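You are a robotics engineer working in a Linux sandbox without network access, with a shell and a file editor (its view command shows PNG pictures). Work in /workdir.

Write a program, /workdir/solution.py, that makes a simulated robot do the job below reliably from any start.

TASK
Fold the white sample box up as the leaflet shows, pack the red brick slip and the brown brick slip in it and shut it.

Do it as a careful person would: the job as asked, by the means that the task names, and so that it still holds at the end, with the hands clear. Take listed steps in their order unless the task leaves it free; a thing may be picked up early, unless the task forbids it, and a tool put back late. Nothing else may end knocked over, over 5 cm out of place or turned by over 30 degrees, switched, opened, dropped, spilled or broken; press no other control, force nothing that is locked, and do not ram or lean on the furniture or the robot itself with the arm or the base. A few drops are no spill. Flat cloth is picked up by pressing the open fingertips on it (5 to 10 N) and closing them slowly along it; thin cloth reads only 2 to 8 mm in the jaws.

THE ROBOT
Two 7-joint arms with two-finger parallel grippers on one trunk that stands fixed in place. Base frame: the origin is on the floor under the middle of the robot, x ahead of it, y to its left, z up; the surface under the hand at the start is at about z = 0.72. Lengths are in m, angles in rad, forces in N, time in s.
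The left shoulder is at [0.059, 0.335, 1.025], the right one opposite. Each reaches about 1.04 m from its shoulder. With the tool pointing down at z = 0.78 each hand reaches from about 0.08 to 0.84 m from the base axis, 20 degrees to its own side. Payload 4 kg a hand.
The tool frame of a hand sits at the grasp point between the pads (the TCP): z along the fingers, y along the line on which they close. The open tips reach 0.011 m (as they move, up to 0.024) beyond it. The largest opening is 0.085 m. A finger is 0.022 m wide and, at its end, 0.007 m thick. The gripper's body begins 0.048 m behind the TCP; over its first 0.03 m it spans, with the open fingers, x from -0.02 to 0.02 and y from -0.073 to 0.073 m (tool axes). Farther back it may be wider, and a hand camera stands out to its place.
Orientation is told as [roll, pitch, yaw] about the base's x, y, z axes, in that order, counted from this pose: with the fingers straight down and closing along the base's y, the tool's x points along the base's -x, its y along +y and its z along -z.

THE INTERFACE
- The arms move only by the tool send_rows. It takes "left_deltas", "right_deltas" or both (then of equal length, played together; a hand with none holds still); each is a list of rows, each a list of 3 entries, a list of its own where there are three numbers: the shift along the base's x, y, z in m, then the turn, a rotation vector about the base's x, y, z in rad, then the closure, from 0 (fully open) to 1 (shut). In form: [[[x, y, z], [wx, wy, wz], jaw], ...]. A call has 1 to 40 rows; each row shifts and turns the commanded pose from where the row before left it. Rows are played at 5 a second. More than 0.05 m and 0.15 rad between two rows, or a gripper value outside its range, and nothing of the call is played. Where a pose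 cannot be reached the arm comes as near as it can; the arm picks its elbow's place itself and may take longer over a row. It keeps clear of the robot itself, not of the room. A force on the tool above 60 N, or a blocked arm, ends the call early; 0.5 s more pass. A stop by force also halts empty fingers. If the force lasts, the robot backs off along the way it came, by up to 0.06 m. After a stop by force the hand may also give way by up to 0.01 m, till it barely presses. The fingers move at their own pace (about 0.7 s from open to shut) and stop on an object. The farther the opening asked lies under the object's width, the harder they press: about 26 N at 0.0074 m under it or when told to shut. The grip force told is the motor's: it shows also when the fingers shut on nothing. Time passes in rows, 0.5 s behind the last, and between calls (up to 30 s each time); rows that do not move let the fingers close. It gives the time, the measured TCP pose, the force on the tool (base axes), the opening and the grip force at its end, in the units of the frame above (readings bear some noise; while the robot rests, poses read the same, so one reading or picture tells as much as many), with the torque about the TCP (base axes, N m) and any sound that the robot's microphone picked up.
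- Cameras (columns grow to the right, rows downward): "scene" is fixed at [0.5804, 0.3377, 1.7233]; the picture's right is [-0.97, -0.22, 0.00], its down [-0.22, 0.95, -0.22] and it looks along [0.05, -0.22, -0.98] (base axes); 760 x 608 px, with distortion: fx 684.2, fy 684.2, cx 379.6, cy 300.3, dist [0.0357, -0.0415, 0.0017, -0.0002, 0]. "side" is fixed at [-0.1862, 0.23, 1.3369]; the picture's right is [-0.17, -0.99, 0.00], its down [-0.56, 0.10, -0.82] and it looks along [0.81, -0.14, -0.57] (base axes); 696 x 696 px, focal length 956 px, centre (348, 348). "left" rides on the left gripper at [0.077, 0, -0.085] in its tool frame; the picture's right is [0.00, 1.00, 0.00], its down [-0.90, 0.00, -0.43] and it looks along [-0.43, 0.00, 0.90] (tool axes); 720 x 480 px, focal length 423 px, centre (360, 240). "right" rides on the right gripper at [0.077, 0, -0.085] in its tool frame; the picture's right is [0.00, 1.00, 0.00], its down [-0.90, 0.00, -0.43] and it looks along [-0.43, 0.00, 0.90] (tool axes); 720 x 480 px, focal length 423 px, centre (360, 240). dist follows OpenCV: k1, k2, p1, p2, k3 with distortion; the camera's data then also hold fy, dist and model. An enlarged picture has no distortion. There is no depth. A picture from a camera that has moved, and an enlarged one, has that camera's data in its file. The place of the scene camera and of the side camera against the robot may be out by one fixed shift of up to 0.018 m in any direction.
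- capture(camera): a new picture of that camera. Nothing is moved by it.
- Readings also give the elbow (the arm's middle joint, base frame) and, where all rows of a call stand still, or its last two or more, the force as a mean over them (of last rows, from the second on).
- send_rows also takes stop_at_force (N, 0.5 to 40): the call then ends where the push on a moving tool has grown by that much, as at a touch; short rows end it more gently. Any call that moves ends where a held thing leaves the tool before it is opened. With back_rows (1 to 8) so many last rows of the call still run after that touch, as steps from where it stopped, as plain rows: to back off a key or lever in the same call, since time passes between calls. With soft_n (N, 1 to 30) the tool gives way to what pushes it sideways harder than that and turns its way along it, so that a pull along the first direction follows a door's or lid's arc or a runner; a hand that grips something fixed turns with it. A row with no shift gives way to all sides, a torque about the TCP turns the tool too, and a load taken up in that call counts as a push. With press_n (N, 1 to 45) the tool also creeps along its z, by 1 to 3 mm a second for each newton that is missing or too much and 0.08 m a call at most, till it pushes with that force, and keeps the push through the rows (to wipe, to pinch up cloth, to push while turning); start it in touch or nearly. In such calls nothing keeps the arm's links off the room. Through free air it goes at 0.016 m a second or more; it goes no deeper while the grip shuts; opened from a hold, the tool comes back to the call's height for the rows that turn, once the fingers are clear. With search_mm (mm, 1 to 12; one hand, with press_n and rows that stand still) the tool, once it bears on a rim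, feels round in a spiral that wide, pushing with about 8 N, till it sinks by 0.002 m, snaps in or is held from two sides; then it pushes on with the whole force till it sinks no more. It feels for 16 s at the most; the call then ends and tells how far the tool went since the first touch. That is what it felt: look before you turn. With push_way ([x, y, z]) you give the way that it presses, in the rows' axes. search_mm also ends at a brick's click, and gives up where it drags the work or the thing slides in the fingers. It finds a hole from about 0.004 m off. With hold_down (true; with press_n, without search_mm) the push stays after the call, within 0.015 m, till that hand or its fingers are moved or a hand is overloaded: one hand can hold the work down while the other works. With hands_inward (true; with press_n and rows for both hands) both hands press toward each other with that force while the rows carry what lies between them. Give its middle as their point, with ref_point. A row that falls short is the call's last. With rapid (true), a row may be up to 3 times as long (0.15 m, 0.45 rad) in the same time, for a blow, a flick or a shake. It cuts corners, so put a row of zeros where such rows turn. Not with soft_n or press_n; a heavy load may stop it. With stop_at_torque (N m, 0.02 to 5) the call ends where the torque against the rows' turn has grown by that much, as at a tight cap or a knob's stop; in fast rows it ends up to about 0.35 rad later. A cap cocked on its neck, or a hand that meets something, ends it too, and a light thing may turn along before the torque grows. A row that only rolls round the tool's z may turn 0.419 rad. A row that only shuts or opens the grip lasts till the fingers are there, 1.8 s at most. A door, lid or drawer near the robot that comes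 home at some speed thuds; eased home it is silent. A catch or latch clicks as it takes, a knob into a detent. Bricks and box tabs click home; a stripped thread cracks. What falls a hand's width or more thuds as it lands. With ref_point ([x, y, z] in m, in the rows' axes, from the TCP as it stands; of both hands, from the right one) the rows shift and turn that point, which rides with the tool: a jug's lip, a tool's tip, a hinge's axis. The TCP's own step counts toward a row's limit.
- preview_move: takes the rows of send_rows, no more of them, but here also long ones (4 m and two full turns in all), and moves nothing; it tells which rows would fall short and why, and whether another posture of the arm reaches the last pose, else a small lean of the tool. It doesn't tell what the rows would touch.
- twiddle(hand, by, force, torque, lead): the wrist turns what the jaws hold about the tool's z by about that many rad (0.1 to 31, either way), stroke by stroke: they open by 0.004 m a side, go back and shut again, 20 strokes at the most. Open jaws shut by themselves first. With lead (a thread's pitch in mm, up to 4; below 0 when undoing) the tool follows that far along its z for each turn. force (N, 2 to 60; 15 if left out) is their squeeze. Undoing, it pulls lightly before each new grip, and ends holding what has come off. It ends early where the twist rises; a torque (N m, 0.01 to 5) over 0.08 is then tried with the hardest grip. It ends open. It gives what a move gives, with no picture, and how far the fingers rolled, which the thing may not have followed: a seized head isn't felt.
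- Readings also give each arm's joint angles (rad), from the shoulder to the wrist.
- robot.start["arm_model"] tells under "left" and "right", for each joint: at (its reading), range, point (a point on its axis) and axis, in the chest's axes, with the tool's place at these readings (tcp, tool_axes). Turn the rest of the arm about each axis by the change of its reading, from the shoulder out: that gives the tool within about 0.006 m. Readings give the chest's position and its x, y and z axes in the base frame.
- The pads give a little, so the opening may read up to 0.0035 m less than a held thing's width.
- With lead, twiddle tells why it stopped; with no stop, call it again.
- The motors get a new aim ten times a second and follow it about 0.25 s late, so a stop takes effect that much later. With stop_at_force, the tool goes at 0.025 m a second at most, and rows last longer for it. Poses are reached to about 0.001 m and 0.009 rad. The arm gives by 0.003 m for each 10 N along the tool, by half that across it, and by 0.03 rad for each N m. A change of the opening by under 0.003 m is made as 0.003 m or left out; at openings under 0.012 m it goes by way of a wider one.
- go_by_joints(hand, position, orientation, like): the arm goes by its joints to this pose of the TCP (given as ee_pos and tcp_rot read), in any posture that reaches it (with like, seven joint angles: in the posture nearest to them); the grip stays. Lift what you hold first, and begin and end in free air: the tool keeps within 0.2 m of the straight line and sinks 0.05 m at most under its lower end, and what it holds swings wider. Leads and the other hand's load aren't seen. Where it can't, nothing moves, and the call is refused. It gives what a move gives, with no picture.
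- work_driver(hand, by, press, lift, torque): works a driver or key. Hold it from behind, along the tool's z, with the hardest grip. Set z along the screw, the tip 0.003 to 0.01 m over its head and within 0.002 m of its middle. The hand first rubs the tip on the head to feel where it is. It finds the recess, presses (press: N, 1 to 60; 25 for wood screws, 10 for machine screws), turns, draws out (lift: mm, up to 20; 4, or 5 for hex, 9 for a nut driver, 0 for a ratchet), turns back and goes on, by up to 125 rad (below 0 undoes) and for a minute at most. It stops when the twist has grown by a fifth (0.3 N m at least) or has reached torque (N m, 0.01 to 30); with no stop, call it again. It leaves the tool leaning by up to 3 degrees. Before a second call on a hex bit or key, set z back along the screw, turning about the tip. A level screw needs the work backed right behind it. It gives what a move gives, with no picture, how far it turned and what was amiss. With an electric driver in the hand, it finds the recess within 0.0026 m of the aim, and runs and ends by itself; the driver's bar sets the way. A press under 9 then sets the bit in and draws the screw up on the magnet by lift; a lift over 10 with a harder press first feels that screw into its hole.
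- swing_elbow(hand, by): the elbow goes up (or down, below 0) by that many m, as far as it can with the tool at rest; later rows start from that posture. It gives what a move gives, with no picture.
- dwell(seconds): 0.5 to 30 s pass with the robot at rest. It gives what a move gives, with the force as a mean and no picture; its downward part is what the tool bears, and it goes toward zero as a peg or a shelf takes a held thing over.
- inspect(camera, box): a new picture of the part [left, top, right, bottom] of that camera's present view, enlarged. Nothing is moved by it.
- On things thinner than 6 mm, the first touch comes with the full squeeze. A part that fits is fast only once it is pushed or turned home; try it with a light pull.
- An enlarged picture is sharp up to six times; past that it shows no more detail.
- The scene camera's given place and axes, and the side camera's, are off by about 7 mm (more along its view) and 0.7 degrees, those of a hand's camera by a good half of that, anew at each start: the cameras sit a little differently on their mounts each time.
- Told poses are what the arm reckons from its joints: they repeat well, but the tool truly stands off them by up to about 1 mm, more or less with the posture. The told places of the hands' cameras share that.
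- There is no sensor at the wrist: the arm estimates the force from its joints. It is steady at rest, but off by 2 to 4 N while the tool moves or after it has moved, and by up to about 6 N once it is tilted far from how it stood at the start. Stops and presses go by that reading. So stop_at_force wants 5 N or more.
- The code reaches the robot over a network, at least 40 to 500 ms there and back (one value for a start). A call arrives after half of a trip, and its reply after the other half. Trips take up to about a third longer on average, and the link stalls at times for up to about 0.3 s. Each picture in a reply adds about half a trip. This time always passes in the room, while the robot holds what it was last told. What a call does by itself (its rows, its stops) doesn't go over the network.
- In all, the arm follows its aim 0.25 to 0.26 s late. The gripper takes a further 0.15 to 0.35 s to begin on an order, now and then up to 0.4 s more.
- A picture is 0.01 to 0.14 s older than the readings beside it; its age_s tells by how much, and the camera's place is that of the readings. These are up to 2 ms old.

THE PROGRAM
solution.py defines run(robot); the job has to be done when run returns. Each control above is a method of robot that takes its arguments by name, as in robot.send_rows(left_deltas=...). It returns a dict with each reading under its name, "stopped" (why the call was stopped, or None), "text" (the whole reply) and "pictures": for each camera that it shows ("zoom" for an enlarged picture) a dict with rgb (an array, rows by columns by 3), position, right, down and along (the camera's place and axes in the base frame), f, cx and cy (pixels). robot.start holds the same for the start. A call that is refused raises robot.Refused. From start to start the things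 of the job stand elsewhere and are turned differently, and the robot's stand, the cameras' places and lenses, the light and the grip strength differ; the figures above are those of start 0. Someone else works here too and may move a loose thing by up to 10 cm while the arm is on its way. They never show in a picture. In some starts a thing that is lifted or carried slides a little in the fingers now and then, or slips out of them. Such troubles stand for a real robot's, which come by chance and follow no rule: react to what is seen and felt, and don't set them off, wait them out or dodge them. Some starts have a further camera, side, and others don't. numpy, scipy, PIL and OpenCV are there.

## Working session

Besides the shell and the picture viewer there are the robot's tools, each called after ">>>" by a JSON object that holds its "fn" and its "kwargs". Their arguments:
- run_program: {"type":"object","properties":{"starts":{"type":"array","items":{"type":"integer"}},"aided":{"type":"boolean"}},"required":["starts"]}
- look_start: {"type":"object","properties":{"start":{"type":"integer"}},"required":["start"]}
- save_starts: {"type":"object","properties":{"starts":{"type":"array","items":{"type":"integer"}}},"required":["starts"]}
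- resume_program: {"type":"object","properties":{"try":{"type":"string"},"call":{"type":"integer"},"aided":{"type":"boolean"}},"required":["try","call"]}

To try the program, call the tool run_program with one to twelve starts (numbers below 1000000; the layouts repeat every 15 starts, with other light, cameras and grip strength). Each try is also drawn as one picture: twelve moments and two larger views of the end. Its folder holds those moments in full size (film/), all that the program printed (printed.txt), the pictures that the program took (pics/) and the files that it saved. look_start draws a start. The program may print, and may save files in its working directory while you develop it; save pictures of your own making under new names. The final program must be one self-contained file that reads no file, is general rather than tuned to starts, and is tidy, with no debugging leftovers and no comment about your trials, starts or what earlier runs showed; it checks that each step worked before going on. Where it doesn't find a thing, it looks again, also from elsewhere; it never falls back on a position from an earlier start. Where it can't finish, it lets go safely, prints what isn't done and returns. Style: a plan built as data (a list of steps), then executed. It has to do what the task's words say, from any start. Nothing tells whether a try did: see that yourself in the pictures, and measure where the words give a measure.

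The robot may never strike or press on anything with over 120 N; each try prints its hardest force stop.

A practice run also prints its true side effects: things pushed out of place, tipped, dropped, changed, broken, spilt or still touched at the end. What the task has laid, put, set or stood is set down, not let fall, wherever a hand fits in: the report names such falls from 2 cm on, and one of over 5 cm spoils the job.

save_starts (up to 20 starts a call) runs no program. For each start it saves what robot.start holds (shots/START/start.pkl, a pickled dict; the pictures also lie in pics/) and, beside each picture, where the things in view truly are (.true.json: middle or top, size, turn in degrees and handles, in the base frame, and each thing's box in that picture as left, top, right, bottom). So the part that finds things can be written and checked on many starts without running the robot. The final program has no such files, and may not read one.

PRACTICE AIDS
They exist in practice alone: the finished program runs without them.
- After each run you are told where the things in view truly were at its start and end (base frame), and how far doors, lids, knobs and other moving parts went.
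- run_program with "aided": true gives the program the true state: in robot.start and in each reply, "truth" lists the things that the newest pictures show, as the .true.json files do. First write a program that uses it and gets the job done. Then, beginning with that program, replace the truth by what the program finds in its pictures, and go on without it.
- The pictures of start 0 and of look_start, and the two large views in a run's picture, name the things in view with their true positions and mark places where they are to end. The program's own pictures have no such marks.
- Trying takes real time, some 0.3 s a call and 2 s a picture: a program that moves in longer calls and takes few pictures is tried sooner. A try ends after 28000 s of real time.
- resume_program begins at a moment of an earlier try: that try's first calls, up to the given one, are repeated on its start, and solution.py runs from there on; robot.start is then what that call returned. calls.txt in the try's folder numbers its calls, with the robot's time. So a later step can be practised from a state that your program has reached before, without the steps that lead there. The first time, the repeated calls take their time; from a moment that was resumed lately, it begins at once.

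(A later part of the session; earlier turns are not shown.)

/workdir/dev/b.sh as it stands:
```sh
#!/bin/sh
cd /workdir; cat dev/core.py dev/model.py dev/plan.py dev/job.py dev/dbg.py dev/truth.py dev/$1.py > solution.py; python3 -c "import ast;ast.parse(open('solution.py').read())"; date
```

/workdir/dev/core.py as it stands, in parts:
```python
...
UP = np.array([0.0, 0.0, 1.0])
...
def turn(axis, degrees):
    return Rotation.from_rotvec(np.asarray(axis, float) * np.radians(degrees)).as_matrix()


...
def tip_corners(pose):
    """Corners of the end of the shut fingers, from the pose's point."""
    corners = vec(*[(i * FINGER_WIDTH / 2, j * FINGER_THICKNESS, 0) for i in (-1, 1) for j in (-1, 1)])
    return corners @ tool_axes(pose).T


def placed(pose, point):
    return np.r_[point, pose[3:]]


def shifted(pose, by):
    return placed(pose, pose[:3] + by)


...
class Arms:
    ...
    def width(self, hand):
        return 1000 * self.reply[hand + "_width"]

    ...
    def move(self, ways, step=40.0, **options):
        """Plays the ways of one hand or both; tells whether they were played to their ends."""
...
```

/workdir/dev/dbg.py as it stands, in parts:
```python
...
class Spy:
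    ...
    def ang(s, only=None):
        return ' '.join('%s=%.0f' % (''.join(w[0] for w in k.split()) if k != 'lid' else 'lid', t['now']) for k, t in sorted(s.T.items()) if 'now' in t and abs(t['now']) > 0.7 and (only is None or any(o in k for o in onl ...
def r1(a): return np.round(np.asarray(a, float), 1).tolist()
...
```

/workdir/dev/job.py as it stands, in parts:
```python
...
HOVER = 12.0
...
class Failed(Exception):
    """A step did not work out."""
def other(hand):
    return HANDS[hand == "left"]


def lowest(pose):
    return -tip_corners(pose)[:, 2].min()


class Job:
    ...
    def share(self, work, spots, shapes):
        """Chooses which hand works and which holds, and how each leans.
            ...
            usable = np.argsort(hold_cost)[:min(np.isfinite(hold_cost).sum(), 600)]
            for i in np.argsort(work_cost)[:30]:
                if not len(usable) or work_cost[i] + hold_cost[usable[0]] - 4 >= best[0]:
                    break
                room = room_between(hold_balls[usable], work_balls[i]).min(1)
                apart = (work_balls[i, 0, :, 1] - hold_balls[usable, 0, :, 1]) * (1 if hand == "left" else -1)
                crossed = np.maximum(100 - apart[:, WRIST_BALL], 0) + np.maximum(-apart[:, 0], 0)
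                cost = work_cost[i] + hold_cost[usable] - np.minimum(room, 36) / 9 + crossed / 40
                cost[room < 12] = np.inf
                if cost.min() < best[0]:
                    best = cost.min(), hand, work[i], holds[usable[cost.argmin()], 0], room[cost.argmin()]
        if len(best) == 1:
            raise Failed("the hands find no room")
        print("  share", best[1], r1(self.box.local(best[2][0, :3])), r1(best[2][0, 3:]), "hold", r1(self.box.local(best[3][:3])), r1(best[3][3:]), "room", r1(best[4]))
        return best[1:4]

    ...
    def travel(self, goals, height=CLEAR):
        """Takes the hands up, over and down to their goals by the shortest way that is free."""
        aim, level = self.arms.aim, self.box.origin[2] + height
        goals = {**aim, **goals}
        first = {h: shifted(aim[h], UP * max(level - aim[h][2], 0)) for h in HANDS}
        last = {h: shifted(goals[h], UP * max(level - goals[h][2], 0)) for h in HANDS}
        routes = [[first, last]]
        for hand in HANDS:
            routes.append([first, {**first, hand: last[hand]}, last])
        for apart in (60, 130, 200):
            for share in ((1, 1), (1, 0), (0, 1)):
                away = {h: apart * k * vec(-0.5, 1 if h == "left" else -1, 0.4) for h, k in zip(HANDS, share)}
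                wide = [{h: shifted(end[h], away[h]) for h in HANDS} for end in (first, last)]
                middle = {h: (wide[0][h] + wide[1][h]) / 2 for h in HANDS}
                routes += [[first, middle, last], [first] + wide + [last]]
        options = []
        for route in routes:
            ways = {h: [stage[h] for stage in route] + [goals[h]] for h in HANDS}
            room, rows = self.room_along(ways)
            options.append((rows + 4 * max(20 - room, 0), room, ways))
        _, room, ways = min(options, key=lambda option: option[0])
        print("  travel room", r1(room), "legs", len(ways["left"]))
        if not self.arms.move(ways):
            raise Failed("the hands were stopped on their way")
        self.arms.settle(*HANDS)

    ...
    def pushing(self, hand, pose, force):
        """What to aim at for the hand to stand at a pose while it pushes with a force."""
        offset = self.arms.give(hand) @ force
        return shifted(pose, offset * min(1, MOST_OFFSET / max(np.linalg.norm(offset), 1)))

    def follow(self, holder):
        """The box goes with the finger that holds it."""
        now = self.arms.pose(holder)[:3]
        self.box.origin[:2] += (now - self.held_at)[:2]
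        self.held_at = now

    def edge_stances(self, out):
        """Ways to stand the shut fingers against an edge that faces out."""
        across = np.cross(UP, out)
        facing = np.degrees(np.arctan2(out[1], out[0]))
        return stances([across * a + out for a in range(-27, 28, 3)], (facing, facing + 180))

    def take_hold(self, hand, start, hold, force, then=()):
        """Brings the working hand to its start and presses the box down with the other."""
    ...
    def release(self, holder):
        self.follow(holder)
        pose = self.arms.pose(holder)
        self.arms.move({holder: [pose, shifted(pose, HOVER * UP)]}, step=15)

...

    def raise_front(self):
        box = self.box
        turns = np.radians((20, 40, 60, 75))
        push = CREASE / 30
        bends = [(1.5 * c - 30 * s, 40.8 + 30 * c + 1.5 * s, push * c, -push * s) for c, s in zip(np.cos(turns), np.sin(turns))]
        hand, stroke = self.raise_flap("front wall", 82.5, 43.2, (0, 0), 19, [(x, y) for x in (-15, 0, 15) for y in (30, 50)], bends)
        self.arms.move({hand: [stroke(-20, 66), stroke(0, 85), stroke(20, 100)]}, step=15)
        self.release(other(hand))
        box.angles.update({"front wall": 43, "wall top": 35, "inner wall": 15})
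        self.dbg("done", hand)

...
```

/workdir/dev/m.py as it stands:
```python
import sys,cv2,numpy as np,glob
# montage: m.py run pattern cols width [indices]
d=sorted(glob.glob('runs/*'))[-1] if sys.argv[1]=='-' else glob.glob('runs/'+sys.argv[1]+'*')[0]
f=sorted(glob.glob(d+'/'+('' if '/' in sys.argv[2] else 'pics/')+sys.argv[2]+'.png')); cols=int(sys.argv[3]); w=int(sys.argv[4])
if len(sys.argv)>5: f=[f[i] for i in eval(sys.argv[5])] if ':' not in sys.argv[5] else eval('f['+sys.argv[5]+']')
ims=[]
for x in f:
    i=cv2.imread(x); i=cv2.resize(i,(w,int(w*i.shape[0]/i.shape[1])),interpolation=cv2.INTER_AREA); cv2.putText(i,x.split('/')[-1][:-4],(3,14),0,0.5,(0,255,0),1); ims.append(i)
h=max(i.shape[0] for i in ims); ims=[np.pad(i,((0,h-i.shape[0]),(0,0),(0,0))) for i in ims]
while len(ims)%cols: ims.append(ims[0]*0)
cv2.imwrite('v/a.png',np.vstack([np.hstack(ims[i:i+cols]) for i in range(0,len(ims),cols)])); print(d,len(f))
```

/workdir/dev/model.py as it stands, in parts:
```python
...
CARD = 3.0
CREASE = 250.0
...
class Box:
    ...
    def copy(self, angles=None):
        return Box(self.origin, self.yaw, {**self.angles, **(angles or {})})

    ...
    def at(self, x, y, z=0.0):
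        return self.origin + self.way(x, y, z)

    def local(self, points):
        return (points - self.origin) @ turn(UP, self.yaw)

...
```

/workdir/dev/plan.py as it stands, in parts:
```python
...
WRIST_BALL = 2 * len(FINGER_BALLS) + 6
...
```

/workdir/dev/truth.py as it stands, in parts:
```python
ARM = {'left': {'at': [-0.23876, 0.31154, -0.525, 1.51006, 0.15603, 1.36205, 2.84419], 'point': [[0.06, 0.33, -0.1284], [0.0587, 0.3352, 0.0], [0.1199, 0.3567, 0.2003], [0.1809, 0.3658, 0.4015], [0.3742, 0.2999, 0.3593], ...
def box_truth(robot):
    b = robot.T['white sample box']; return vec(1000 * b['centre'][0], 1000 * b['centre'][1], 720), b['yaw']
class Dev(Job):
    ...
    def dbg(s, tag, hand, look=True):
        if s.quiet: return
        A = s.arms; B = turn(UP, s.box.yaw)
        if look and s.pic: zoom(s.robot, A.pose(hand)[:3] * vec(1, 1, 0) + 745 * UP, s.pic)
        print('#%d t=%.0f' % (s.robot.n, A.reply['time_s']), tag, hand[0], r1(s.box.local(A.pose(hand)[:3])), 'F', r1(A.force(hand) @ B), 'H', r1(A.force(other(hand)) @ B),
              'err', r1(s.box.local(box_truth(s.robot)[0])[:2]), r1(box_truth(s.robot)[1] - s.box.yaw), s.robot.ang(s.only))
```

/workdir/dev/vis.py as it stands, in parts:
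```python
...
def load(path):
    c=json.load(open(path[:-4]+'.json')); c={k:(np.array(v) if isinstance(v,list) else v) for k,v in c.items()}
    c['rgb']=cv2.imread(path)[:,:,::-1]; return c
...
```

View /workdir/v/a.png

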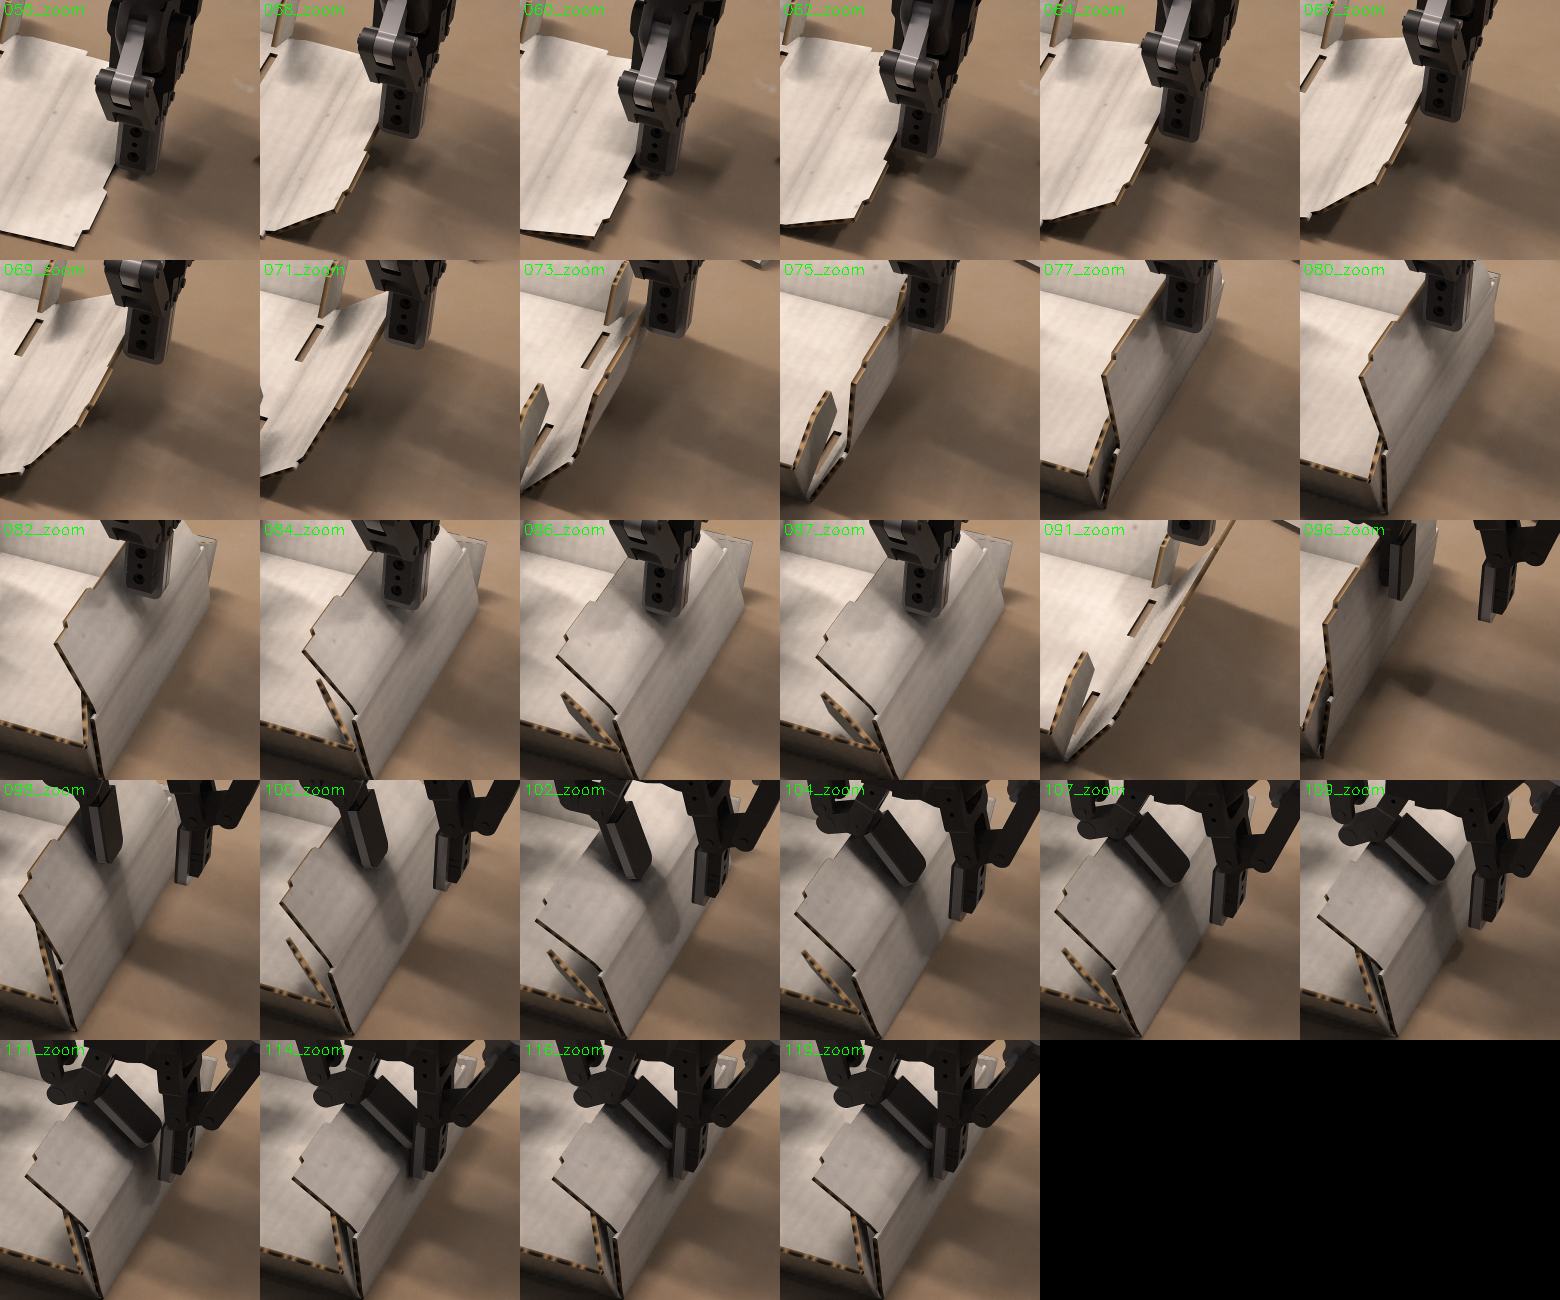

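View /workdir/start0/pics/000_side.png

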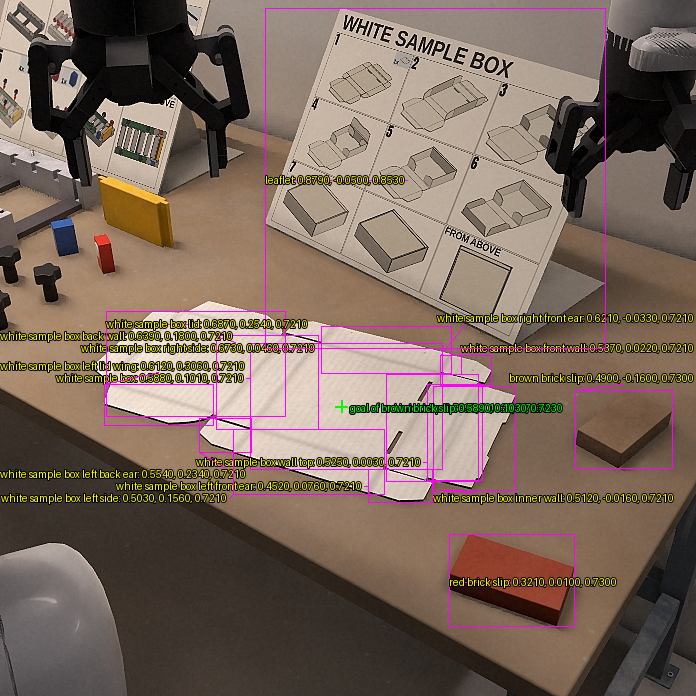

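```bash
cd /workdir; python3 - <<'E'
import json,glob
t=json.load(open(glob.glob('shots/0/pics/*scene.true.json')[0]))
t=t if isinstance(t,list) else t.get('things',t)
for x in t:
    if any(k in x['name'] for k in('wall top','inner','front wall','goal','slip')) or x['name']=='white sample box': print(x)
E
python3 - <<'E'
import re
s=open('/workdir/dev/job.py').read()
i=s.index("    def raise_front(self):")
s=s[:i]+'''    def front_chain(self, front, top, inner, radius):
        """A point on the back of the inner wall, and the force there that keeps the creases so bent."""
        ways = [self.box.way(0, -np.cos(a), np.sin(a)) for a in np.radians(np.cumsum([front, top, inner]))]
        axis = self.box.way(-1, 0)
        from_inner = radius * ways[2] + CARD / 2 * np.cross(ways[2], axis)
        from_front = 39.3 * ways[0] + 6.7 * ways[1] + from_inner
        moments = [1.2 * CREASE * min(front / 18, 1), 1.13 * CREASE * min(inner / 18, 1), 0]
        force = np.linalg.solve([np.cross(axis, from_front), np.cross(axis, from_inner), axis], moments)
        return self.box.at(0, -74, CARD / 2) + from_front, force * min(1, 20 / np.linalg.norm(force))

    def raise_front(self):
        box, arms = self.box, self.arms
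        out = box.way(0, -1)
        # front wall, wall top, inner wall, how far the fingers end short of the edge, their lean
        bends = [(0, 4, 4, 0, 0), (0, 8, 8, 0, 0), (0, 13, 13, 0, 3), (0, 17, 19, 0, 7), (2, 17, 29, 1, 11),
                 (4, 17, 39, 2, 14), (6, 17, 51, 4, 15), (7, 17, 65, 7, 15), (7, 17, 80, 9, 15), (7, 17, 95, 9, 15),
                 (5, 17, 110, 9, 15), (3, 16, 125, 9, 15), (2, 15, 140, 9, 15), (1, 15, 150, 9, 15),
                 (4, 17, 128, 9, 15), (9, 18, 104, 9, 15), (17, 18, 82, 9, 15), (30, 18, 78, 9, 15), (45, 18, 78, 9, 15),
                 (60, 18, 78, 9, 15), (75, 18, 78, 9, 15), (90, 18, 80, 9, 15), (92, 28, 85, 9, 15)]

        def poses(stances, front, top, inner, short, lean):
            stances = stances - np.r_[0, 0, 0, lean * out[:2], 0, 0]
            on_face = front + top + inner > 90 + lean
            point, force = self.front_chain(front, top, inner, 36.5 - short * on_face)
            if not on_face:
                point = point - short * turn(box.way(-1, 0), lean) @ UP
            leads = [min(tip_corners(stance), key=lambda corner: corner @ (out + UP / 4)) for stance in stances]
            stances[:, :3] = point - leads
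            return stances, force

        stances = self.edge_stances(out)
        work = np.stack([poses(stances, *bends[i])[0] for i in (0, 13, -1)], 1)
        spots = [box.at(x, y, CARD) for x in (-15, 0, 15) for y in (40, 58)]
        hand, way, hold = self.share(work, spots, [box, box.copy({"front wall": 90, "inner wall": 90})])
        holder, stance = other(hand), way[0]
        lead = -(tip_corners(stance) @ out).min()
        land = placed(stance, box.at(0, -156.5 - lead - 7, lowest(stance)))
        self.take_hold(hand, shifted(land, HOVER * UP), hold, 5 * out - 42 * UP, [shifted(land, 4 * UP), land, shifted(land, -4 * UP)])
        land[2] = arms.pose(hand)[2]
        edge = shifted(land, -7 * out)
        arms.move({hand: [self.pushing(hand, shifted(edge, out), -2 * out - 4 * UP), self.pushing(hand, edge, -19 * out - 3 * UP)]}, step=5)
        self.follow(holder)
        error = out * ((arms.pose(hand) - edge)[:3] @ out) + UP * (land[2] - lowest(stance) - box.origin[2])
        self.dbg("edge %s" % r1(error), hand)
        way = []
        for bend in bends:
            (pose,), force = poses(stance[None], *bend)
            way.append(self.pushing(hand, shifted(pose, error), force))
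        last = 0
        for i in (3, 5, 7, 9, 13, 16, 18, 19, 20, 21, 22) if self.slow else (22,):
            arms.move({hand: way[last:i + 1]}, step=7)
            last = i + 1
            self.dbg("%s" % (bends[i][:3],), hand)
        arms.move({hand: [shifted(way[-1], box.way(0, -10, 25)), shifted(way[-1], box.way(0, -25, 55))]}, step=12)
        self.release(holder)
        box.angles.update({"front wall": 43, "wall top": 9, "inner wall": 76})
        self.dbg("done", hand)

    def roll_front(self):
        box, arms = self.box, self.arms
        # the outer finger's end, the lean to the front, the gap
        path = [(-128, 45, 40, 68), (-102, 16, 40, 68), (-88, 22, 40, 68), (-75.5, 28, 40, 68), (-75.5, 28, 40, 50),
                (-75.5, 27, 36, 36), (-75.5, 25, 22, 32), (-75.5, 23, 10, 27), (-75.5, 20, 3, 20), (-75.5, 18, 0, 14), (-70.6, 18, 0, 0)]

        def poses(stances, y, z, lean, gap):
            middle = box.at(0, y + gap / 2 * np.cos(np.radians(lean)), z + gap / 2 * np.sin(np.radians(lean)))
            return stances + np.r_[middle, box.way(0, -lean)[:2], 0, gap]

        options = stances([box.way(x, 0) for x in range(-12, 13, 6)], (box.yaw, box.yaw + 180))
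        work = np.stack([poses(options, *path[i]) for i in (-1, 1, 6)], 1)
        shapes = [box, box.copy({"front wall": 90})]
        hand, way, hold = self.share(work, [box.at(x, y, CARD) for x in (-15, 0, 15) for y in (40, 58)], shapes)
        stance = np.r_[0, 0, 0, way[0, 3:]]
        way = [poses(stance, *stage) for stage in path]
        self.take_hold(hand, way[0], hold, -38 * UP)
        for pose, stage in zip(way[1:], path[1:]):
            arms.move({hand: [pose] * 2}, step=8)
            self.dbg("%s w=%.1f" % (stage, arms.width(hand)), hand)
'''
open('/workdir/dev/job.py','w').write(s)
s=open('/workdir/dev/truth.py').read()
s=s.replace("""'H', r1(A.force(other(hand)) @ B),
              'err', r1(s.box.local(box_truth(s.robot)[0])[:2]), r1(box_truth(s.robot)[1] - s.box.yaw), s.robot.ang(s.only))""","""'H%.0f' % A.force(other(hand))[2],
              'e%.0f,%.0f,%.0f' % (*s.box.local(box_truth(s.robot)[0])[:2], box_truth(s.robot)[1] - s.box.yaw), s.robot.ang(s.only))""")
s=s.replace("r1(s.box.local(A.pose(hand)[:3])), 'F', r1(A.force(hand) @ B)","r0(s.box.local(A.pose(hand)[:3])), 'F' + r0(A.force(hand) @ B)")
s=s.replace("def box_truth","def r0(a): return '[' + ','.join('%.0f' % v for v in a).replace('-0,', '0,') + ']'\ndef box_truth")
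open('/workdir/dev/truth.py','w').write(s)
E
cat dev/off.py dev/fake.py | head -60; dev/b.sh e4
```

```text
{'name': 'white sample box', 'centre': [0.588, 0.101, 0.721], 'size': [0.163, 0.148, 0.003], 'yaw': -33.0, 'tilt': 0, 'foot_top_z': [0.72, 0.723], 'box': [337, 221, 484, 365]}
{'name': 'red brick slip', 'centre': [0.321, 0.01, 0.73], 'size': [0.092, 0.05, 0.02], 'yaw': -124.0, 'tilt': 0, 'foot_top_z': [0.72, 0.74], 'box': [562, 237, 632, 289]}
{'name': 'brown brick slip', 'centre': [0.49, -0.16, 0.73], 'size': [0.092, 0.05, 0.02], 'yaw': 125.0, 'tilt': 0, 'foot_top_z': [0.72, 0.74], 'box': [480, 116, 535, 179]}
{'name': 'white sample box inner wall', 'centre': [0.512, -0.016, 0.721], 'handles': [[0.506, -0.025, 0.721]], 'moves': 'turns', 'axis': [-0.84, 0.54, 0.0], 'pivot': [0.523, 0.001, 0.721], 'now': 0.0, 'shut_open': [90.0, 0.0], 'box': [430, 189, 518, 274]}
{'name': 'white sample box wall top', 'centre': [0.525, 0.003, 0.721], 'moves': 'turns', 'axis': [-0.84, 0.54, 0.0], 'pivot': [0.527, 0.006, 0.721], 'now': 0.0, 'shut_open': [90.0, 0.0], 'box': [426, 203, 503, 276]}
{'name': 'white sample box front wall', 'centre': [0.537, 0.022, 0.721], 'moves': 'turns', 'axis': [-0.84, 0.54, 0.0], 'pivot': [0.548, 0.039, 0.721], 'now': -0.0, 'shut_open': [90.0, 0.0], 'box': [407, 204, 502, 295]}
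import sys,time; sys.path.insert(0,'dev'); sys.path.insert(0,'.'); from fake import Fake
import solution as S
S.Dev.dbg=lambda *a,**k:None
for n in (eval(sys.argv[1]) if len(sys.argv)>1 else range(15)):
    t=time.time(); print(n); f=Fake(n)
    try: S.run(f)
    except S.Failed as e: print('FAILED',e)
    print('  cpu %.1f robot %.0f'%(time.time()-t,f.r['time_s']))
# offline stand-in for the robot: kinematics only, for trying the planner
import pickle, json, glob, numpy as np
from scipy.spatial.transform import Rotation
class Fake:
    class Refused(Exception): pass
    def __init__(s,n):
        s.start=pickle.load(open('/workdir/shots/%d/start.pkl'%n,'rb')); T=[]
        for f in glob.glob('/workdir/shots/%d/pics/*.true.json'%n): t=json.load(open(f)); T+=t if isinstance(t,list) else t['things']
        s.start['truth']=T; s.r={k:v for k,v in s.start.items() if k!='pictures'}; s.r['stopped']=None; s.r['text']=''
    def capture(s,**k): return s.start
    def send_rows(s,**k):
        s.r=dict(s.r)
        for h in('left','right'):
            for d,w,j in k.get(h+'_deltas',[]):
                assert np.linalg.norm(d)<=0.05 and np.linalg.norm(w)<=0.15,(d,w)
                s.r[h+'_ee_pos']=(np.array(s.r[h+'_ee_pos'])+d).tolist()
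                s.r[h+'_tcp_rot']=(Rotation.from_rotvec(w)*Rotation.from_euler('xyz',s.r[h+'_tcp_rot'])).as_euler('xyz').tolist()
        s.r['time_s']+=0.8+0.2*max(len(k.get(h+'_deltas',[])) for h in('left','right'))
        return s.r
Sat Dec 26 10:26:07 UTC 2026
```

```bash
cd /workdir; python3 dev/off.py "[0]"
```

```text
0
  share left [-7.0, -167.3, 5.4] [-0.5, -0.8, -123.0, 0.0] hold [-0.0, 40.0, 10.4] [-36.4, 21.0, 150.0, 0.0] room 14.4
  travel room -51.7 legs 4
  share right [0.0, -70.6, 18.0] [10.1, -6.5, 147.0, 0.0] hold [-15.0, 58.0, 4.5] [10.4, 6.0, -60.0, 0.0] room 37.5
  travel room -21.1 legs 4
  cpu 1.8 robot 51
```

>>> {"fn": "resume_program", "kwargs": {"try": "024_start0", "call": 34, "aided": true}}

```text
start 0: the program crashed; ended at 100 s after 1 calls; force stops 1, the hardest at 70 N; side effects: none; picture: runs/026_start0/film.png
truly, at the start (base frame, m): white sample box middle [0.588, 0.101, 0.721], turned -33.0 degrees; red brick slip middle [0.321, 0.01, 0.73], turned -124.0 degrees; white sample box inside top [0.589, 0.103, 0.723], turned -33.0 degrees; brown brick slip middle [0.49, -0.16, 0.73], turned 125.0 degrees; white sample box inner wall middle [0.512, -0.016, 0.721], turned to 0.0 degrees (shut 90.0, open 0.0); white sample box wall top middle [0.525, 0.003, 0.721], turned to 0.0 degrees (shut 90.0, open 0.0); white sample box right front ear middle [0.621, -0.033, 0.721], turned to 0.0 degrees (shut 90.0, open 0.0); white sample box front wall middle [0.537, 0.022, 0.721], turned to -0.0 degrees (shut 90.0, open 0.0); white sample box left front ear middle [0.452, 0.076, 0.721], turned to 0.0 degrees (shut 90.0, open 0.0); white sample box right side middle [0.673, 0.046, 0.721], turned to 0.0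 degrees (shut 90.0, open 0.0); white sample box left back ear middle [0.554, 0.234, 0.721], turned to 0.0 degrees (shut 90.0, open 0.0); white sample box left side middle [0.503, 0.156, 0.721], turned to 0.0 degrees (shut 90.0, open 0.0); white sample box left lid wing middle [0.612, 0.306, 0.721], turned to 0.0 degrees (shut 90.0, open 0.0); white sample box back wall middle [0.639, 0.18, 0.721], turned to -0.0 degrees (shut 90.0, open 0.0); leaflet middle [0.879, -0.05, 0.853], turned -144.0 degrees; white sample box lid middle [0.687, 0.254, 0.721], turned to 0.0 degrees (shut 90.0, open 0.0)
truly, at the end (base frame, m): white sample box middle [0.588, 0.101, 0.722], turned -33.0 degrees; red brick slip middle [0.321, 0.01, 0.73], turned -124.0 degrees; white sample box inside top [0.589, 0.102, 0.723], turned -33.0 degrees; brown brick slip middle [0.49, -0.16, 0.73], turned 125.0 degrees; white sample box front wall middle [0.536, 0.023, 0.722], turned to 0.0 degrees (shut 90.0, open 0.0); white sample box wall top middle [0.524, 0.003, 0.722], turned to -0.0 degrees (shut 90.0, open 0.0); white sample box left front ear middle [0.492, 0.08, 0.75], turned to 91.4 degrees (shut 90.0, open 0.0); white sample box inner wall middle [0.511, -0.015, 0.722], turned to -0.0 degrees (shut 90.0, open 0.0); white sample box right front ear middle [0.605, 0.002, 0.75], turned to 85.2 degrees (shut 90.0, open 0.0); white sample box left side middle [0.512, 0.151, 0.739], turned to 63.5 degrees (shut 90.0, open 0.0); white sample box right side middle [0.663, 0.051, 0.739], turned to 63.1 degrees (shut 90.0, open 0.0); white sample box left back ear middle [0.569, 0.201, 0.749], turned to 83.0 degrees (shut 90.0, open 0.0); white sample box right back ear middle [0.687, 0.123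, 0.749], turned to 82.6 degrees (shut 90.0, open 0.0); white sample box back wall middle [0.639, 0.179, 0.722], turned to -0.0 degrees (shut 90.0, open 0.0); white sample box lid middle [0.688, 0.253, 0.721], turned to 0.0 degrees (shut 90.0, open 0.0); white sample box left lid wing middle [0.613, 0.306, 0.721], turned to -0.0 degrees (shut 90.0, open 0.0)
truly, parts that move: white sample box inner wall turns from 90 (shut) to 0 (open) degrees: 0 at the start, 0 to 0 on the way, -0 at the end; white sample box wall top turns from 90 (shut) to 0 (open) degrees: 0 at the start, 0 to 0 on the way, -0 at the end; white sample box right front ear turns from 90 (shut) to 0 (open) degrees: 0 at the start, 0 to 85.2 on the way, 85.2 at the end; white sample box front wall turns from 90 (shut) to 0 (open) degrees: -0 at the start, -0 to -0 on the way, 0 at the end; white sample box left front ear turns from 90 (shut) to 0 (open) degrees: 0 at the start, 0 to 91.4 on the way, 91.4 at the end; white sample box right side turns from 90 (shut) to 0 (open) degrees: 0 at the start, 0 to 63.1 on the way, 63.1 at the end; white sample box left back ear turns from 90 (shut) to 0 (open) degrees: 0 at the start, 0 to 83 on the way, 83 at the end; white sample box left side turns from 90 (shut) to 0 (open) degrees: 0 at the start, 0 to 63.5 on the way, 63.5 at the end
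  share left [-7.0, -167.3, 5.4] [-0.5, -0.8, -123.0, 0.0] hold [-0.0, 40.0, 10.4] [-36.4, 21.0, 150.0, 0.0] room 14.4
  travel room -55.8 legs 5
  [1 send_rows] left hand out of reach, approached as far as the arm can: row 28 (row 28: the arm would meet the other arm; short by 0.008 m and 0.122 rad) | stopped in row 28 (left hand): the force on the tool passed its limit at 70 N (the readings are from after the stop) (hand on the other arm); the commanded po
  STOPPED stopped in row 28 (left hand): the force on the tool passed its limit at 70 N (the readings are from after the stop) (hand on the other arm); the commanded pose is now the measured one
Traceback (most recent call last):
  File "solution.py", line 685, in run
    J.raise_front()
    ~~~~~~~~~~~~~^^
  File "solution.py", line 584, in raise_front
    self.take_hold(hand, shifted(land, HOVER * UP), hold, 5 * out - 42 * UP, [shifted(land, 4 * UP), land, shifted(land, -4 * UP)])
    ~~~~~~~~~~~~~~^^^^^^^^^^^^^^^^^^^^^^^^^^^^^^^^^^^^^^^^^^^^^^^^^^^^^^^^^^^^^^^^^^^^^^^^^^^^^^^^^^^^^^^^^^^^^^^^^^^^^^^^^^^^^^^^^
  File "solution.py", line 432, in take_hold
    self.travel({hand: start, holder: shifted(hold, HOVER * UP)})
    ~~~~~~~~~~~^^^^^^^^^^^^^^^^^^^^^^^^^^^^^^^^^^^^^^^^^^^^^^^^^^
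  File "solution.py", line 407, in travel
    raise Failed("the hands were stopped on their way")
<run_path>.Failed: the hands were stopped on their way
```

```bash
cd /workdir; python3 - <<'E'
s=open('/workdir/dev/job.py').read()
i=s.index("        bends = [(0, 4, 4, 0, 0)"); j=s.index("        def poses(stances, front")
s=s[:i]+'''        bends = [(0, 4, 4, 0, 0), (0, 8, 8, 0, 0), (0, 13, 13, 0, 3), (0, 17, 19, 0, 6), (2, 17, 29, 1, 10),
                 (4, 17, 39, 2, 12), (6, 17, 51, 4, 13), (7, 17, 65, 7, 13), (7, 17, 80, 9, 12), (7, 17, 95, 9, 9),
                 (5, 17, 110, 9, 6), (3, 16, 125, 9, 3), (2, 15, 140, 9, 3), (1, 15, 150, 9, 3),
                 (4, 17, 128, 9, 3), (9, 18, 104, 9, 3), (17, 18, 82, 9, 3), (30, 18, 78, 9, 3), (45, 18, 78, 9, 3),
                 (60, 18, 78, 9, 3), (75, 18, 78, 9, 3), (85, 18, 78, 9, 3), (92, 18, 78, 9, 3)]

'''+s[j:]
s=s.replace("for i in (0, 13, -1)], 1)","for i in (0, 7, -1)], 1)")
s=s.replace("cost[room < 12] = np.inf","cost[(room < 12) | (apart[:, WRIST_BALL] < 0)] = np.inf")
s=s.replace("""        if not self.arms.move(ways):
            raise Failed("the hands were stopped on their way")""","""        if room < 0:
            raise Failed("the hands find no free way")
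        if not self.arms.move(ways):
            raise Failed("the hands were stopped on their way")""")
open('/workdir/dev/job.py','w').write(s)
E
dev/b.sh e4; python3 dev/off.py "[0,1,7,13]"
```

```text
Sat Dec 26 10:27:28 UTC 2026
0
  share right [-6.6, -167.4, 7.9] [17.1, -12.3, -123.0, 0.0] hold [-0.0, 58.0, 4.5] [0.0, 12.0, 0.0, 0.0] room 34.8
  travel room 45.0 legs 3
  share right [0.0, -70.6, 18.0] [10.1, -6.5, -33.0, 0.0] hold [-0.0, 58.0, 5.3] [10.4, 6.0, 30.0, 0.0] room 38.8
  travel room 25.9 legs 3
  cpu 1.8 robot 54
1
  share right [7.0, -167.3, 6.1] [-2.4, 5.6, 194.0, 0.0] hold [15.0, 58.0, 7.9] [11.0, 19.1, -90.0, 0.0] room 25.6
  travel room 45.0 legs 3
  share left [0.0, -70.6, 18.0] [0.0, 0.0, -76.0, 0.0] hold [15.0, 58.0, 7.1] [11.0, -19.1, 120.0, 0.0] room 32.3
  travel room 23.0 legs 4
  cpu 1.4 robot 48
7
  share right [-7.0, -167.3, 5.4] [-0.3, -1.0, -108.0, 0.0] hold [15.0, 58.0, 4.5] [6.0, 10.4, -30.0, 0.0] room 27.0
  travel room 45.0 legs 3
  share right [-0.0, -70.6, 18.0] [5.7, -1.9, -18.0, 0.0] hold [15.0, 58.0, 5.7] [0.0, 12.0, -60.0, 0.0] room 36.5
  travel room 24.1 legs 3
  cpu 1.5 robot 53
13
  share right [7.0, -167.3, 5.4] [-1.0, 0.1, 173.0, 0.0] hold [0.0, 58.0, 7.9] [11.0, 19.1, -90.0, 0.0] room 22.7
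  travel room 45.0 legs 3
  share right [0.0, -70.6, 18.0] [0.0, 0.0, 83.0, 0.0] hold [0.0, 58.0, 7.1] [11.0, 19.1, -120.0, 0.0] room 36.8
  travel room 32.0 legs 3
  cpu 1.7 robot 48
```

>>> {"fn": "resume_program", "kwargs": {"try": "024_start0", "call": 34, "aided": true}}

```text
start 0: the program ran to its end; ended at 146 s after 52 calls; force stops 0; side effects: samples is still touched; picture: runs/027_start0/film.png
truly, at the start (base frame, m): white sample box middle [0.588, 0.101, 0.721], turned -33.0 degrees; red brick slip middle [0.321, 0.01, 0.73], turned -124.0 degrees; white sample box inside top [0.589, 0.103, 0.723], turned -33.0 degrees; brown brick slip middle [0.49, -0.16, 0.73], turned 125.0 degrees; white sample box inner wall middle [0.512, -0.016, 0.721], turned to 0.0 degrees (shut 90.0, open 0.0); white sample box wall top middle [0.525, 0.003, 0.721], turned to 0.0 degrees (shut 90.0, open 0.0); white sample box right front ear middle [0.621, -0.033, 0.721], turned to 0.0 degrees (shut 90.0, open 0.0); white sample box front wall middle [0.537, 0.022, 0.721], turned to -0.0 degrees (shut 90.0, open 0.0); white sample box left front ear middle [0.452, 0.076, 0.721], turned to 0.0 degrees (shut 90.0, open 0.0); white sample box right side middle [0.673, 0.046, 0.721], turned to 0.0 degrees (shut 90.0, open 0.0); white sample box left back ear middle [0.554, 0.234, 0.721], turned to 0.0 degrees (shut 90.0, open 0.0); white sample box left side middle [0.503, 0.156, 0.721], turned to 0.0 degrees (shut 90.0, open 0.0); white sample box left lid wing middle [0.612, 0.306, 0.721], turned to 0.0 degrees (shut 90.0, open 0.0); white sample box back wall middle [0.639, 0.18, 0.721], turned to -0.0 degrees (shut 90.0, open 0.0); leaflet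 middle [0.879, -0.05, 0.853], turned -144.0 degrees; white sample box lid middle [0.687, 0.254, 0.721], turned to 0.0 degrees (shut 90.0, open 0.0)
truly, at the end (base frame, m): white sample box middle [0.587, 0.103, 0.721], turned -35.0 degrees; red brick slip middle [0.321, 0.01, 0.73], turned -124.0 degrees; white sample box inside top [0.588, 0.105, 0.723], turned -35.0 degrees; brown brick slip middle [0.49, -0.16, 0.73], turned 125.0 degrees; white sample box back wall middle [0.64, 0.181, 0.721], turned to 0.4 degrees (shut 90.0, open 0.0); white sample box front wall middle [0.534, 0.026, 0.722], turned to 0.0 degrees (shut 90.0, open 0.0); white sample box wall top middle [0.521, 0.007, 0.722], turned to 11.8 degrees (shut 90.0, open 0.0); white sample box right back ear middle [0.687, 0.124, 0.749], turned to 82.5 degrees (shut 90.0, open 0.0); white sample box right front ear middle [0.602, 0.004, 0.75], turned to 85.1 degrees (shut 90.0, open 0.0); white sample box inner wall middle [0.508, -0.011, 0.727], turned to -0.2 degrees (shut 90.0, open 0.0); white sample box left front ear middle [0.491, 0.084, 0.75], turned to 91.3 degrees (shut 90.0, open 0.0); white sample box left back ear middle [0.571, 0.204, 0.749], turned to 82.9 degrees (shut 90.0, open 0.0); white sample box right side middle [0.661, 0.052, 0.739], turned to 63.1 degrees (shut 90.0, open 0.0); white sample box left side middle [0.513, 0.155, 0.739], turned to 63.5 degrees (shut 90.0, open 0.0); white sample box lid middle [0.69, 0.253, 0.722], turned to -0.4 degrees (shut 90.0, open 0.0); white sample box right lid wing middle [0.767, 0.204, 0.722], turned to -0.0 degrees (shut 90.0, open 0.0)
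truly, parts that move: white sample box inner wall turns from 90 (shut) to 0 (open) degrees: 0 at the start, -0.3 to 15 on the way, -0.2 at the end; white sample box wall top turns from 90 (shut) to 0 (open) degrees: 0 at the start, 0 to 18.4 on the way, 11.8 at the end; white sample box right front ear turns from 90 (shut) to 0 (open) degrees: 0 at the start, 0 to 85.2 on the way, 85.1 at the end; white sample box front wall turns from 90 (shut) to 0 (open) degrees: -0 at the start, -0.1 to 1.3 on the way, 0 at the end; white sample box left front ear turns from 90 (shut) to 0 (open) degrees: 0 at the start, 0 to 91.4 on the way, 91.3 at the end; white sample box right side turns from 90 (shut) to 0 (open) degrees: 0 at the start, 0 to 63.1 on the way, 63.1 at the end; white sample box left back ear turns from 90 (shut) to 0 (open) degrees: 0 at the start, 0 to 83 on the way, 82.9 at the end; white sample box left side turns from 90 (shut) to 0 (open) degrees: 0 at the start, 0 to 63.5 on the way, 63.5 at the end
.3, 6.5] [7.0, -5.7, -123.0, 0.0] hold [-0.0, 58.0, 7.9] [11.0, 19.1, 30.0, 0.0] room 35.9
  travel room 10.4 legs 3
#5 t=104 edge [-0.2, -0.3, 0.2] r [0,-168,2] F[0,-19,1] H38 e1,0,0 lfe=91 ls=64 rfe=85 rs=63
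#7 t=106 (0, 17, 19) r [-5,-158,27] F[4,-14,5] H38 e-1,3,-2 fw=1 iw=15 lfe=91 ls=64 rfe=85 rs=63 wt=18
#9 t=107 (4, 17, 39) r [-7,-142,39] F[0,1,3] H38 e-1,3,-2 lfe=91 ls=64 rfe=85 rs=63 wt=12
#11 t=108 (7, 17, 65) r [-8,-130,42] F[1,-2,3] H38 e-1,3,-2 lfe=91 ls=64 rfe=85 rs=63 wt=12
#13 t=110 (7, 17, 95) r [-8,-113,37] F[1,-1,2] H38 e-1,3,-2 lfe=91 ls=64 rfe=85 rs=63 wt=12
#15 t=112 (1, 15, 150) r [-8,-96,14] F[0,-4,1] H38 e-2,2,-2 lfe=91 ls=64 rfe=85 rs=63 wt=12
#17 t=114 (17, 18, 82) r [-7,-111,45] F[1,0,-1] H38 e-2,2,-2 lfe=91 ls=64 rfe=85 rs=63 wt=12
#19 t=115 (45, 18, 78) r [-8,-92,54] F[2,-2,-1] H38 e-1,1,-2 lfe=91 ls=64 rfe=85 rs=63 wt=12
#21 t=116 (60, 18, 78) r [-8,-80,54] F[1,0,1] H38 e-1,1,-2 lfe=91 ls=64 rfe=85 rs=63 wt=12
#23 t=117 (75, 18, 78) r [-8,-69,49] F[2,-2,2] H38 e-1,1,-2 lfe=91 ls=64 rfe=85 rs=63 wt=12
#25 t=118 (85, 18, 78) r [-8,-62,45] F[0,-1,1] H38 e-1,1,-2 lfe=91 ls=64 rfe=85 rs=63 wt=12
#27 t=119 (92, 18, 78) r [-8,-58,41] F[-1,0,2] H39 e-1,1,-2 lfe=91 ls=64 rfe=85 rs=63 wt=12
#30 t=123 done r [-7,-83,95] F[-1,-1,0] H0 e-1,0,-2 lfe=91 ls=64 rfe=85 rs=63 wt=12
  share right [0.0, -70.6, 18.0] [10.1, -6.5, -33.0, 0.0] hold [15.0, 58.0, 5.4] [0.0, 12.0, 30.0, 0.0] room 40.4
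  travel room 56.7 legs 3
#34 t=133 (-102, 16, 40, 68) w=68.4 r [-2,-77,38] F[1,-1,1] H36 e-1,0,-2 lfe=91 ls=64 rfe=85 rs=63 wt=12
#36 t=135 (-88, 22, 40, 68) w=68.4 r [-1,-62,44] F[-1,-1,-0] H36 e-1,0,-2 lfe=91 ls=64 rfe=85 rs=63 wt=12
#38 t=136 (-75.5, 28, 40, 68) w=68.4 r [-1,-50,50] F[0,-1,1] H36 e-1,0,-2 lfe=91 ls=64 rfe=85 rs=63 wt=12
#40 t=137 (-75.5, 28, 40, 50) w=50.4 r [-1,-56,44] F[2,1,2] H36 e-1,0,-2 lfe=91 ls=64 rfe=85 rs=63 wt=12
#42 t=139 (-75.5, 27, 36, 36) w=36.3 r [-1,-61,38] F[2,0,2] H36 e-1,0,-2 lfe=91 ls=64 rfe=85 rs=63 wt=12
#44 t=140 (-75.5, 25, 22, 32) w=32.3 r [-1,-61,31] F[3,0,0] H36 e-1,0,-2 lfe=91 ls=64 rfe=85 rs=63 wt=12
#46 t=142 (-75.5, 23, 10, 27) w=27.3 r [-1,-62,25] F[0,0,3] H36 e-1,0,-2 lfe=91 ls=64 rfe=85 rs=63 wt=12
#48 t=143 (-75.5, 20, 3, 20) w=20.0 r [0,-66,20] F[1,0,2] H36 e-1,0,-2 lfe=91 ls=64 rfe=85 rs=63 wt=12
#50 t=145 (-75.5, 18, 0, 14) w=14.1 r [0,-69,18] F[1,0,2] H36 e-1,0,-2 lfe=91 ls=64 rfe=85 rs=63 wt=12
#52 t=146 (-70.6, 18, 0, 0) w=0.0 r [0,-71,18] F[1,0,1] H36 e-1,0,-2 lfe=91 ls=64 rfe=85 rs=63 wt=12
```

```bash
cd /workdir; python3 dev/m.py - '*zoom' 6 260
```

```text
runs/027_start0 23
```

View /workdir/v/a.png

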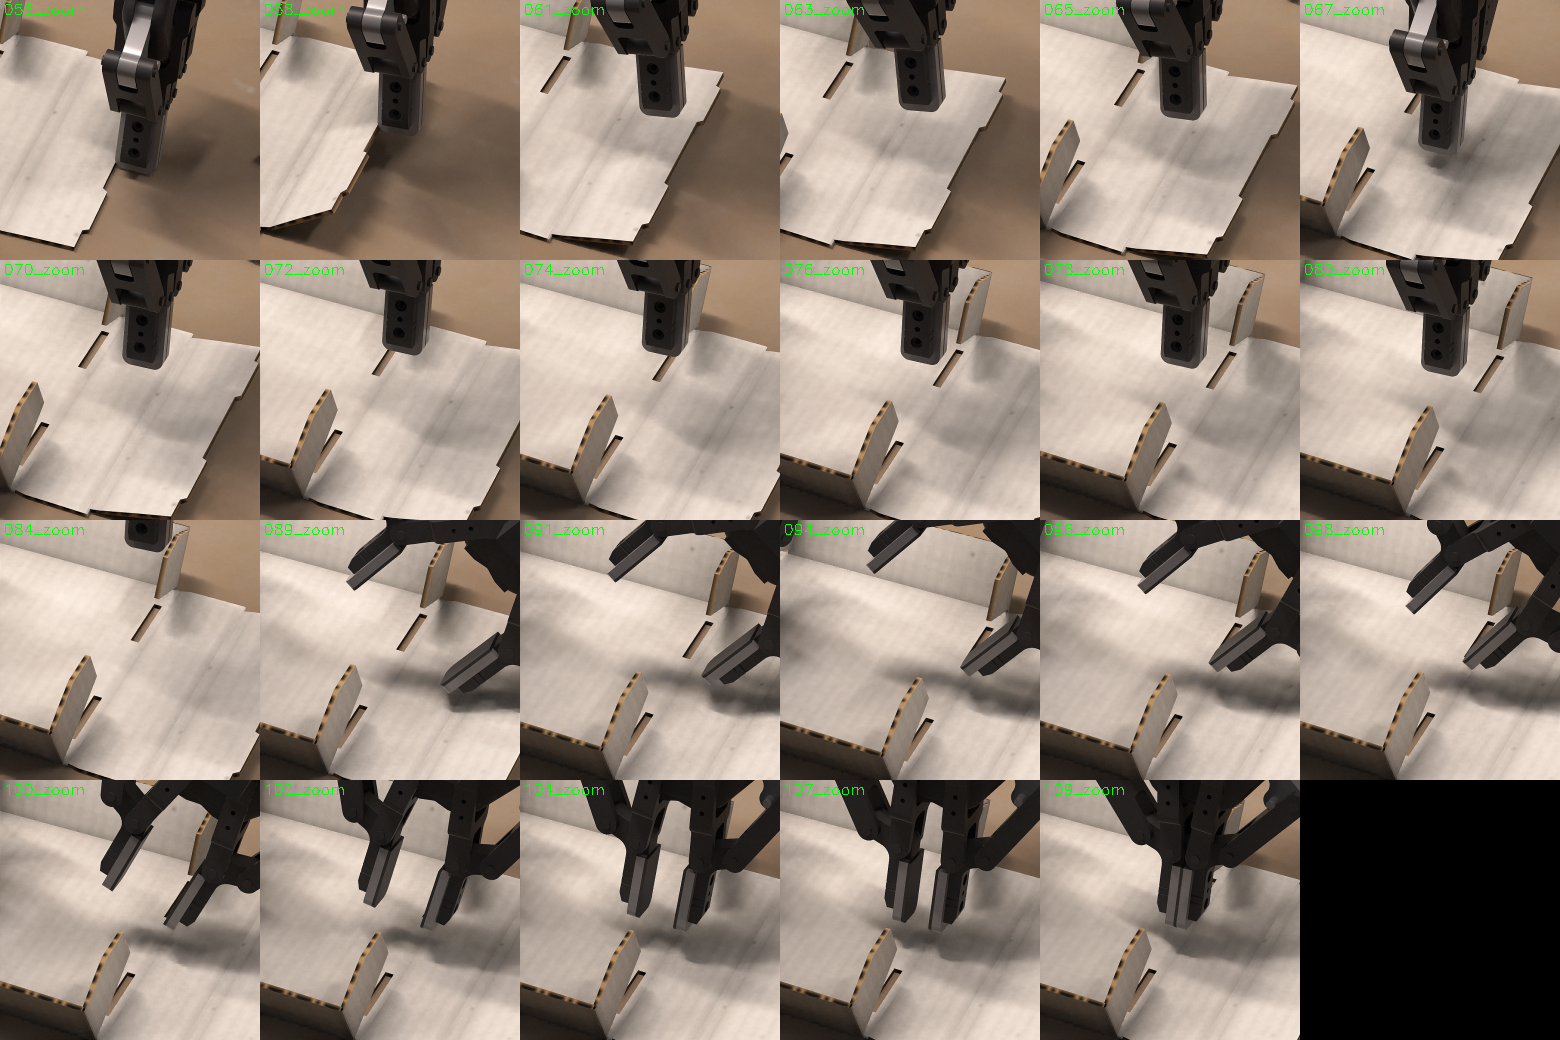

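```bash
cd /workdir; python3 - <<'E'
s=open('/workdir/dev/job.py').read()
i=s.index("        bends = [(0, 4, 4, 0, 0)"); j=s.index("        def poses(stances, front")
s=s[:i]+'''        lift = [(0, 4, 4, 0, 0), (0, 8, 8, 0, 0), (0, 13, 13, 0, 0), (0, 17, 18, 0, 0)]
        bends = [(0, 5, 6, 7, 0), (0, 11, 12, 7, 2), (0, 17, 19, 7, 6), (2, 17, 29, 7, 10),
                 (4, 17, 39, 7, 12), (6, 17, 51, 7, 13), (7, 17, 65, 8, 13), (7, 17, 80, 9, 12), (7, 17, 95, 9, 9),
                 (5, 17, 110, 9, 6), (3, 16, 125, 9, 3), (2, 15, 140, 9, 3), (1, 15, 150, 9, 3),
                 (4, 17, 128, 9, 3), (9, 18, 104, 9, 3), (17, 18, 82, 9, 3), (30, 18, 78, 9, 3), (45, 18, 78, 9, 3),
                 (60, 18, 78, 9, 3), (75, 18, 78, 9, 3), (85, 18, 78, 9, 3), (92, 18, 78, 9, 3)]

'''+s[j:]
s=s.replace("for i in (0, 7, -1)], 1)","for i in (0, 6, -1)], 1)")
s=s.replace("""            stances[:, :3] = point - leads
""","""            stances[:, :3] = point - leads + np.outer(leads @ box.way(1, 0), box.way(1, 0))
""")
i=s.index("        way = []\n        for bend in bends:"); j=s.index("            arms.move({hand: way[last:i + 1]}")
s=s[:i]+'''
        def stroke(bend):
            (pose,), force = poses(stance[None], *bend)
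            return self.pushing(hand, shifted(pose, error), force)

        arms.move({hand: [stroke(bend) for bend in lift]}, step=6)
        self.dbg("lift", hand)
        arms.move({hand: [shifted(land, 20 * UP), shifted(land, 2 * UP), shifted(land, -2 * UP - 3 * out)]}, step=8)
        way = [stroke(bend) for bend in bends]
        last = 0
        for i in (2, 4, 6, 8, 12, 15, 17, 18, 19, 21) if self.slow else (21,):
'''+s[j:]
s=s.replace("""    def roll_front(self):
""","""    def roll_front(self):
        if self.robot.T['front wall']['now'] < 25: return
""")
open('/workdir/dev/job.py','w').write(s)
E
dev/b.sh e4; python3 dev/off.py "[0]"
```

```text
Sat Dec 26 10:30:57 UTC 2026
0
  share right [-0.0, -167.1, 2.6] [14.6, -10.6, -123.0, 0.0] hold [-0.0, 58.0, 4.5] [0.0, 12.0, 0.0, 0.0] room 35.0
  travel room 45.0 legs 3
  cpu 1.4 robot 37
```

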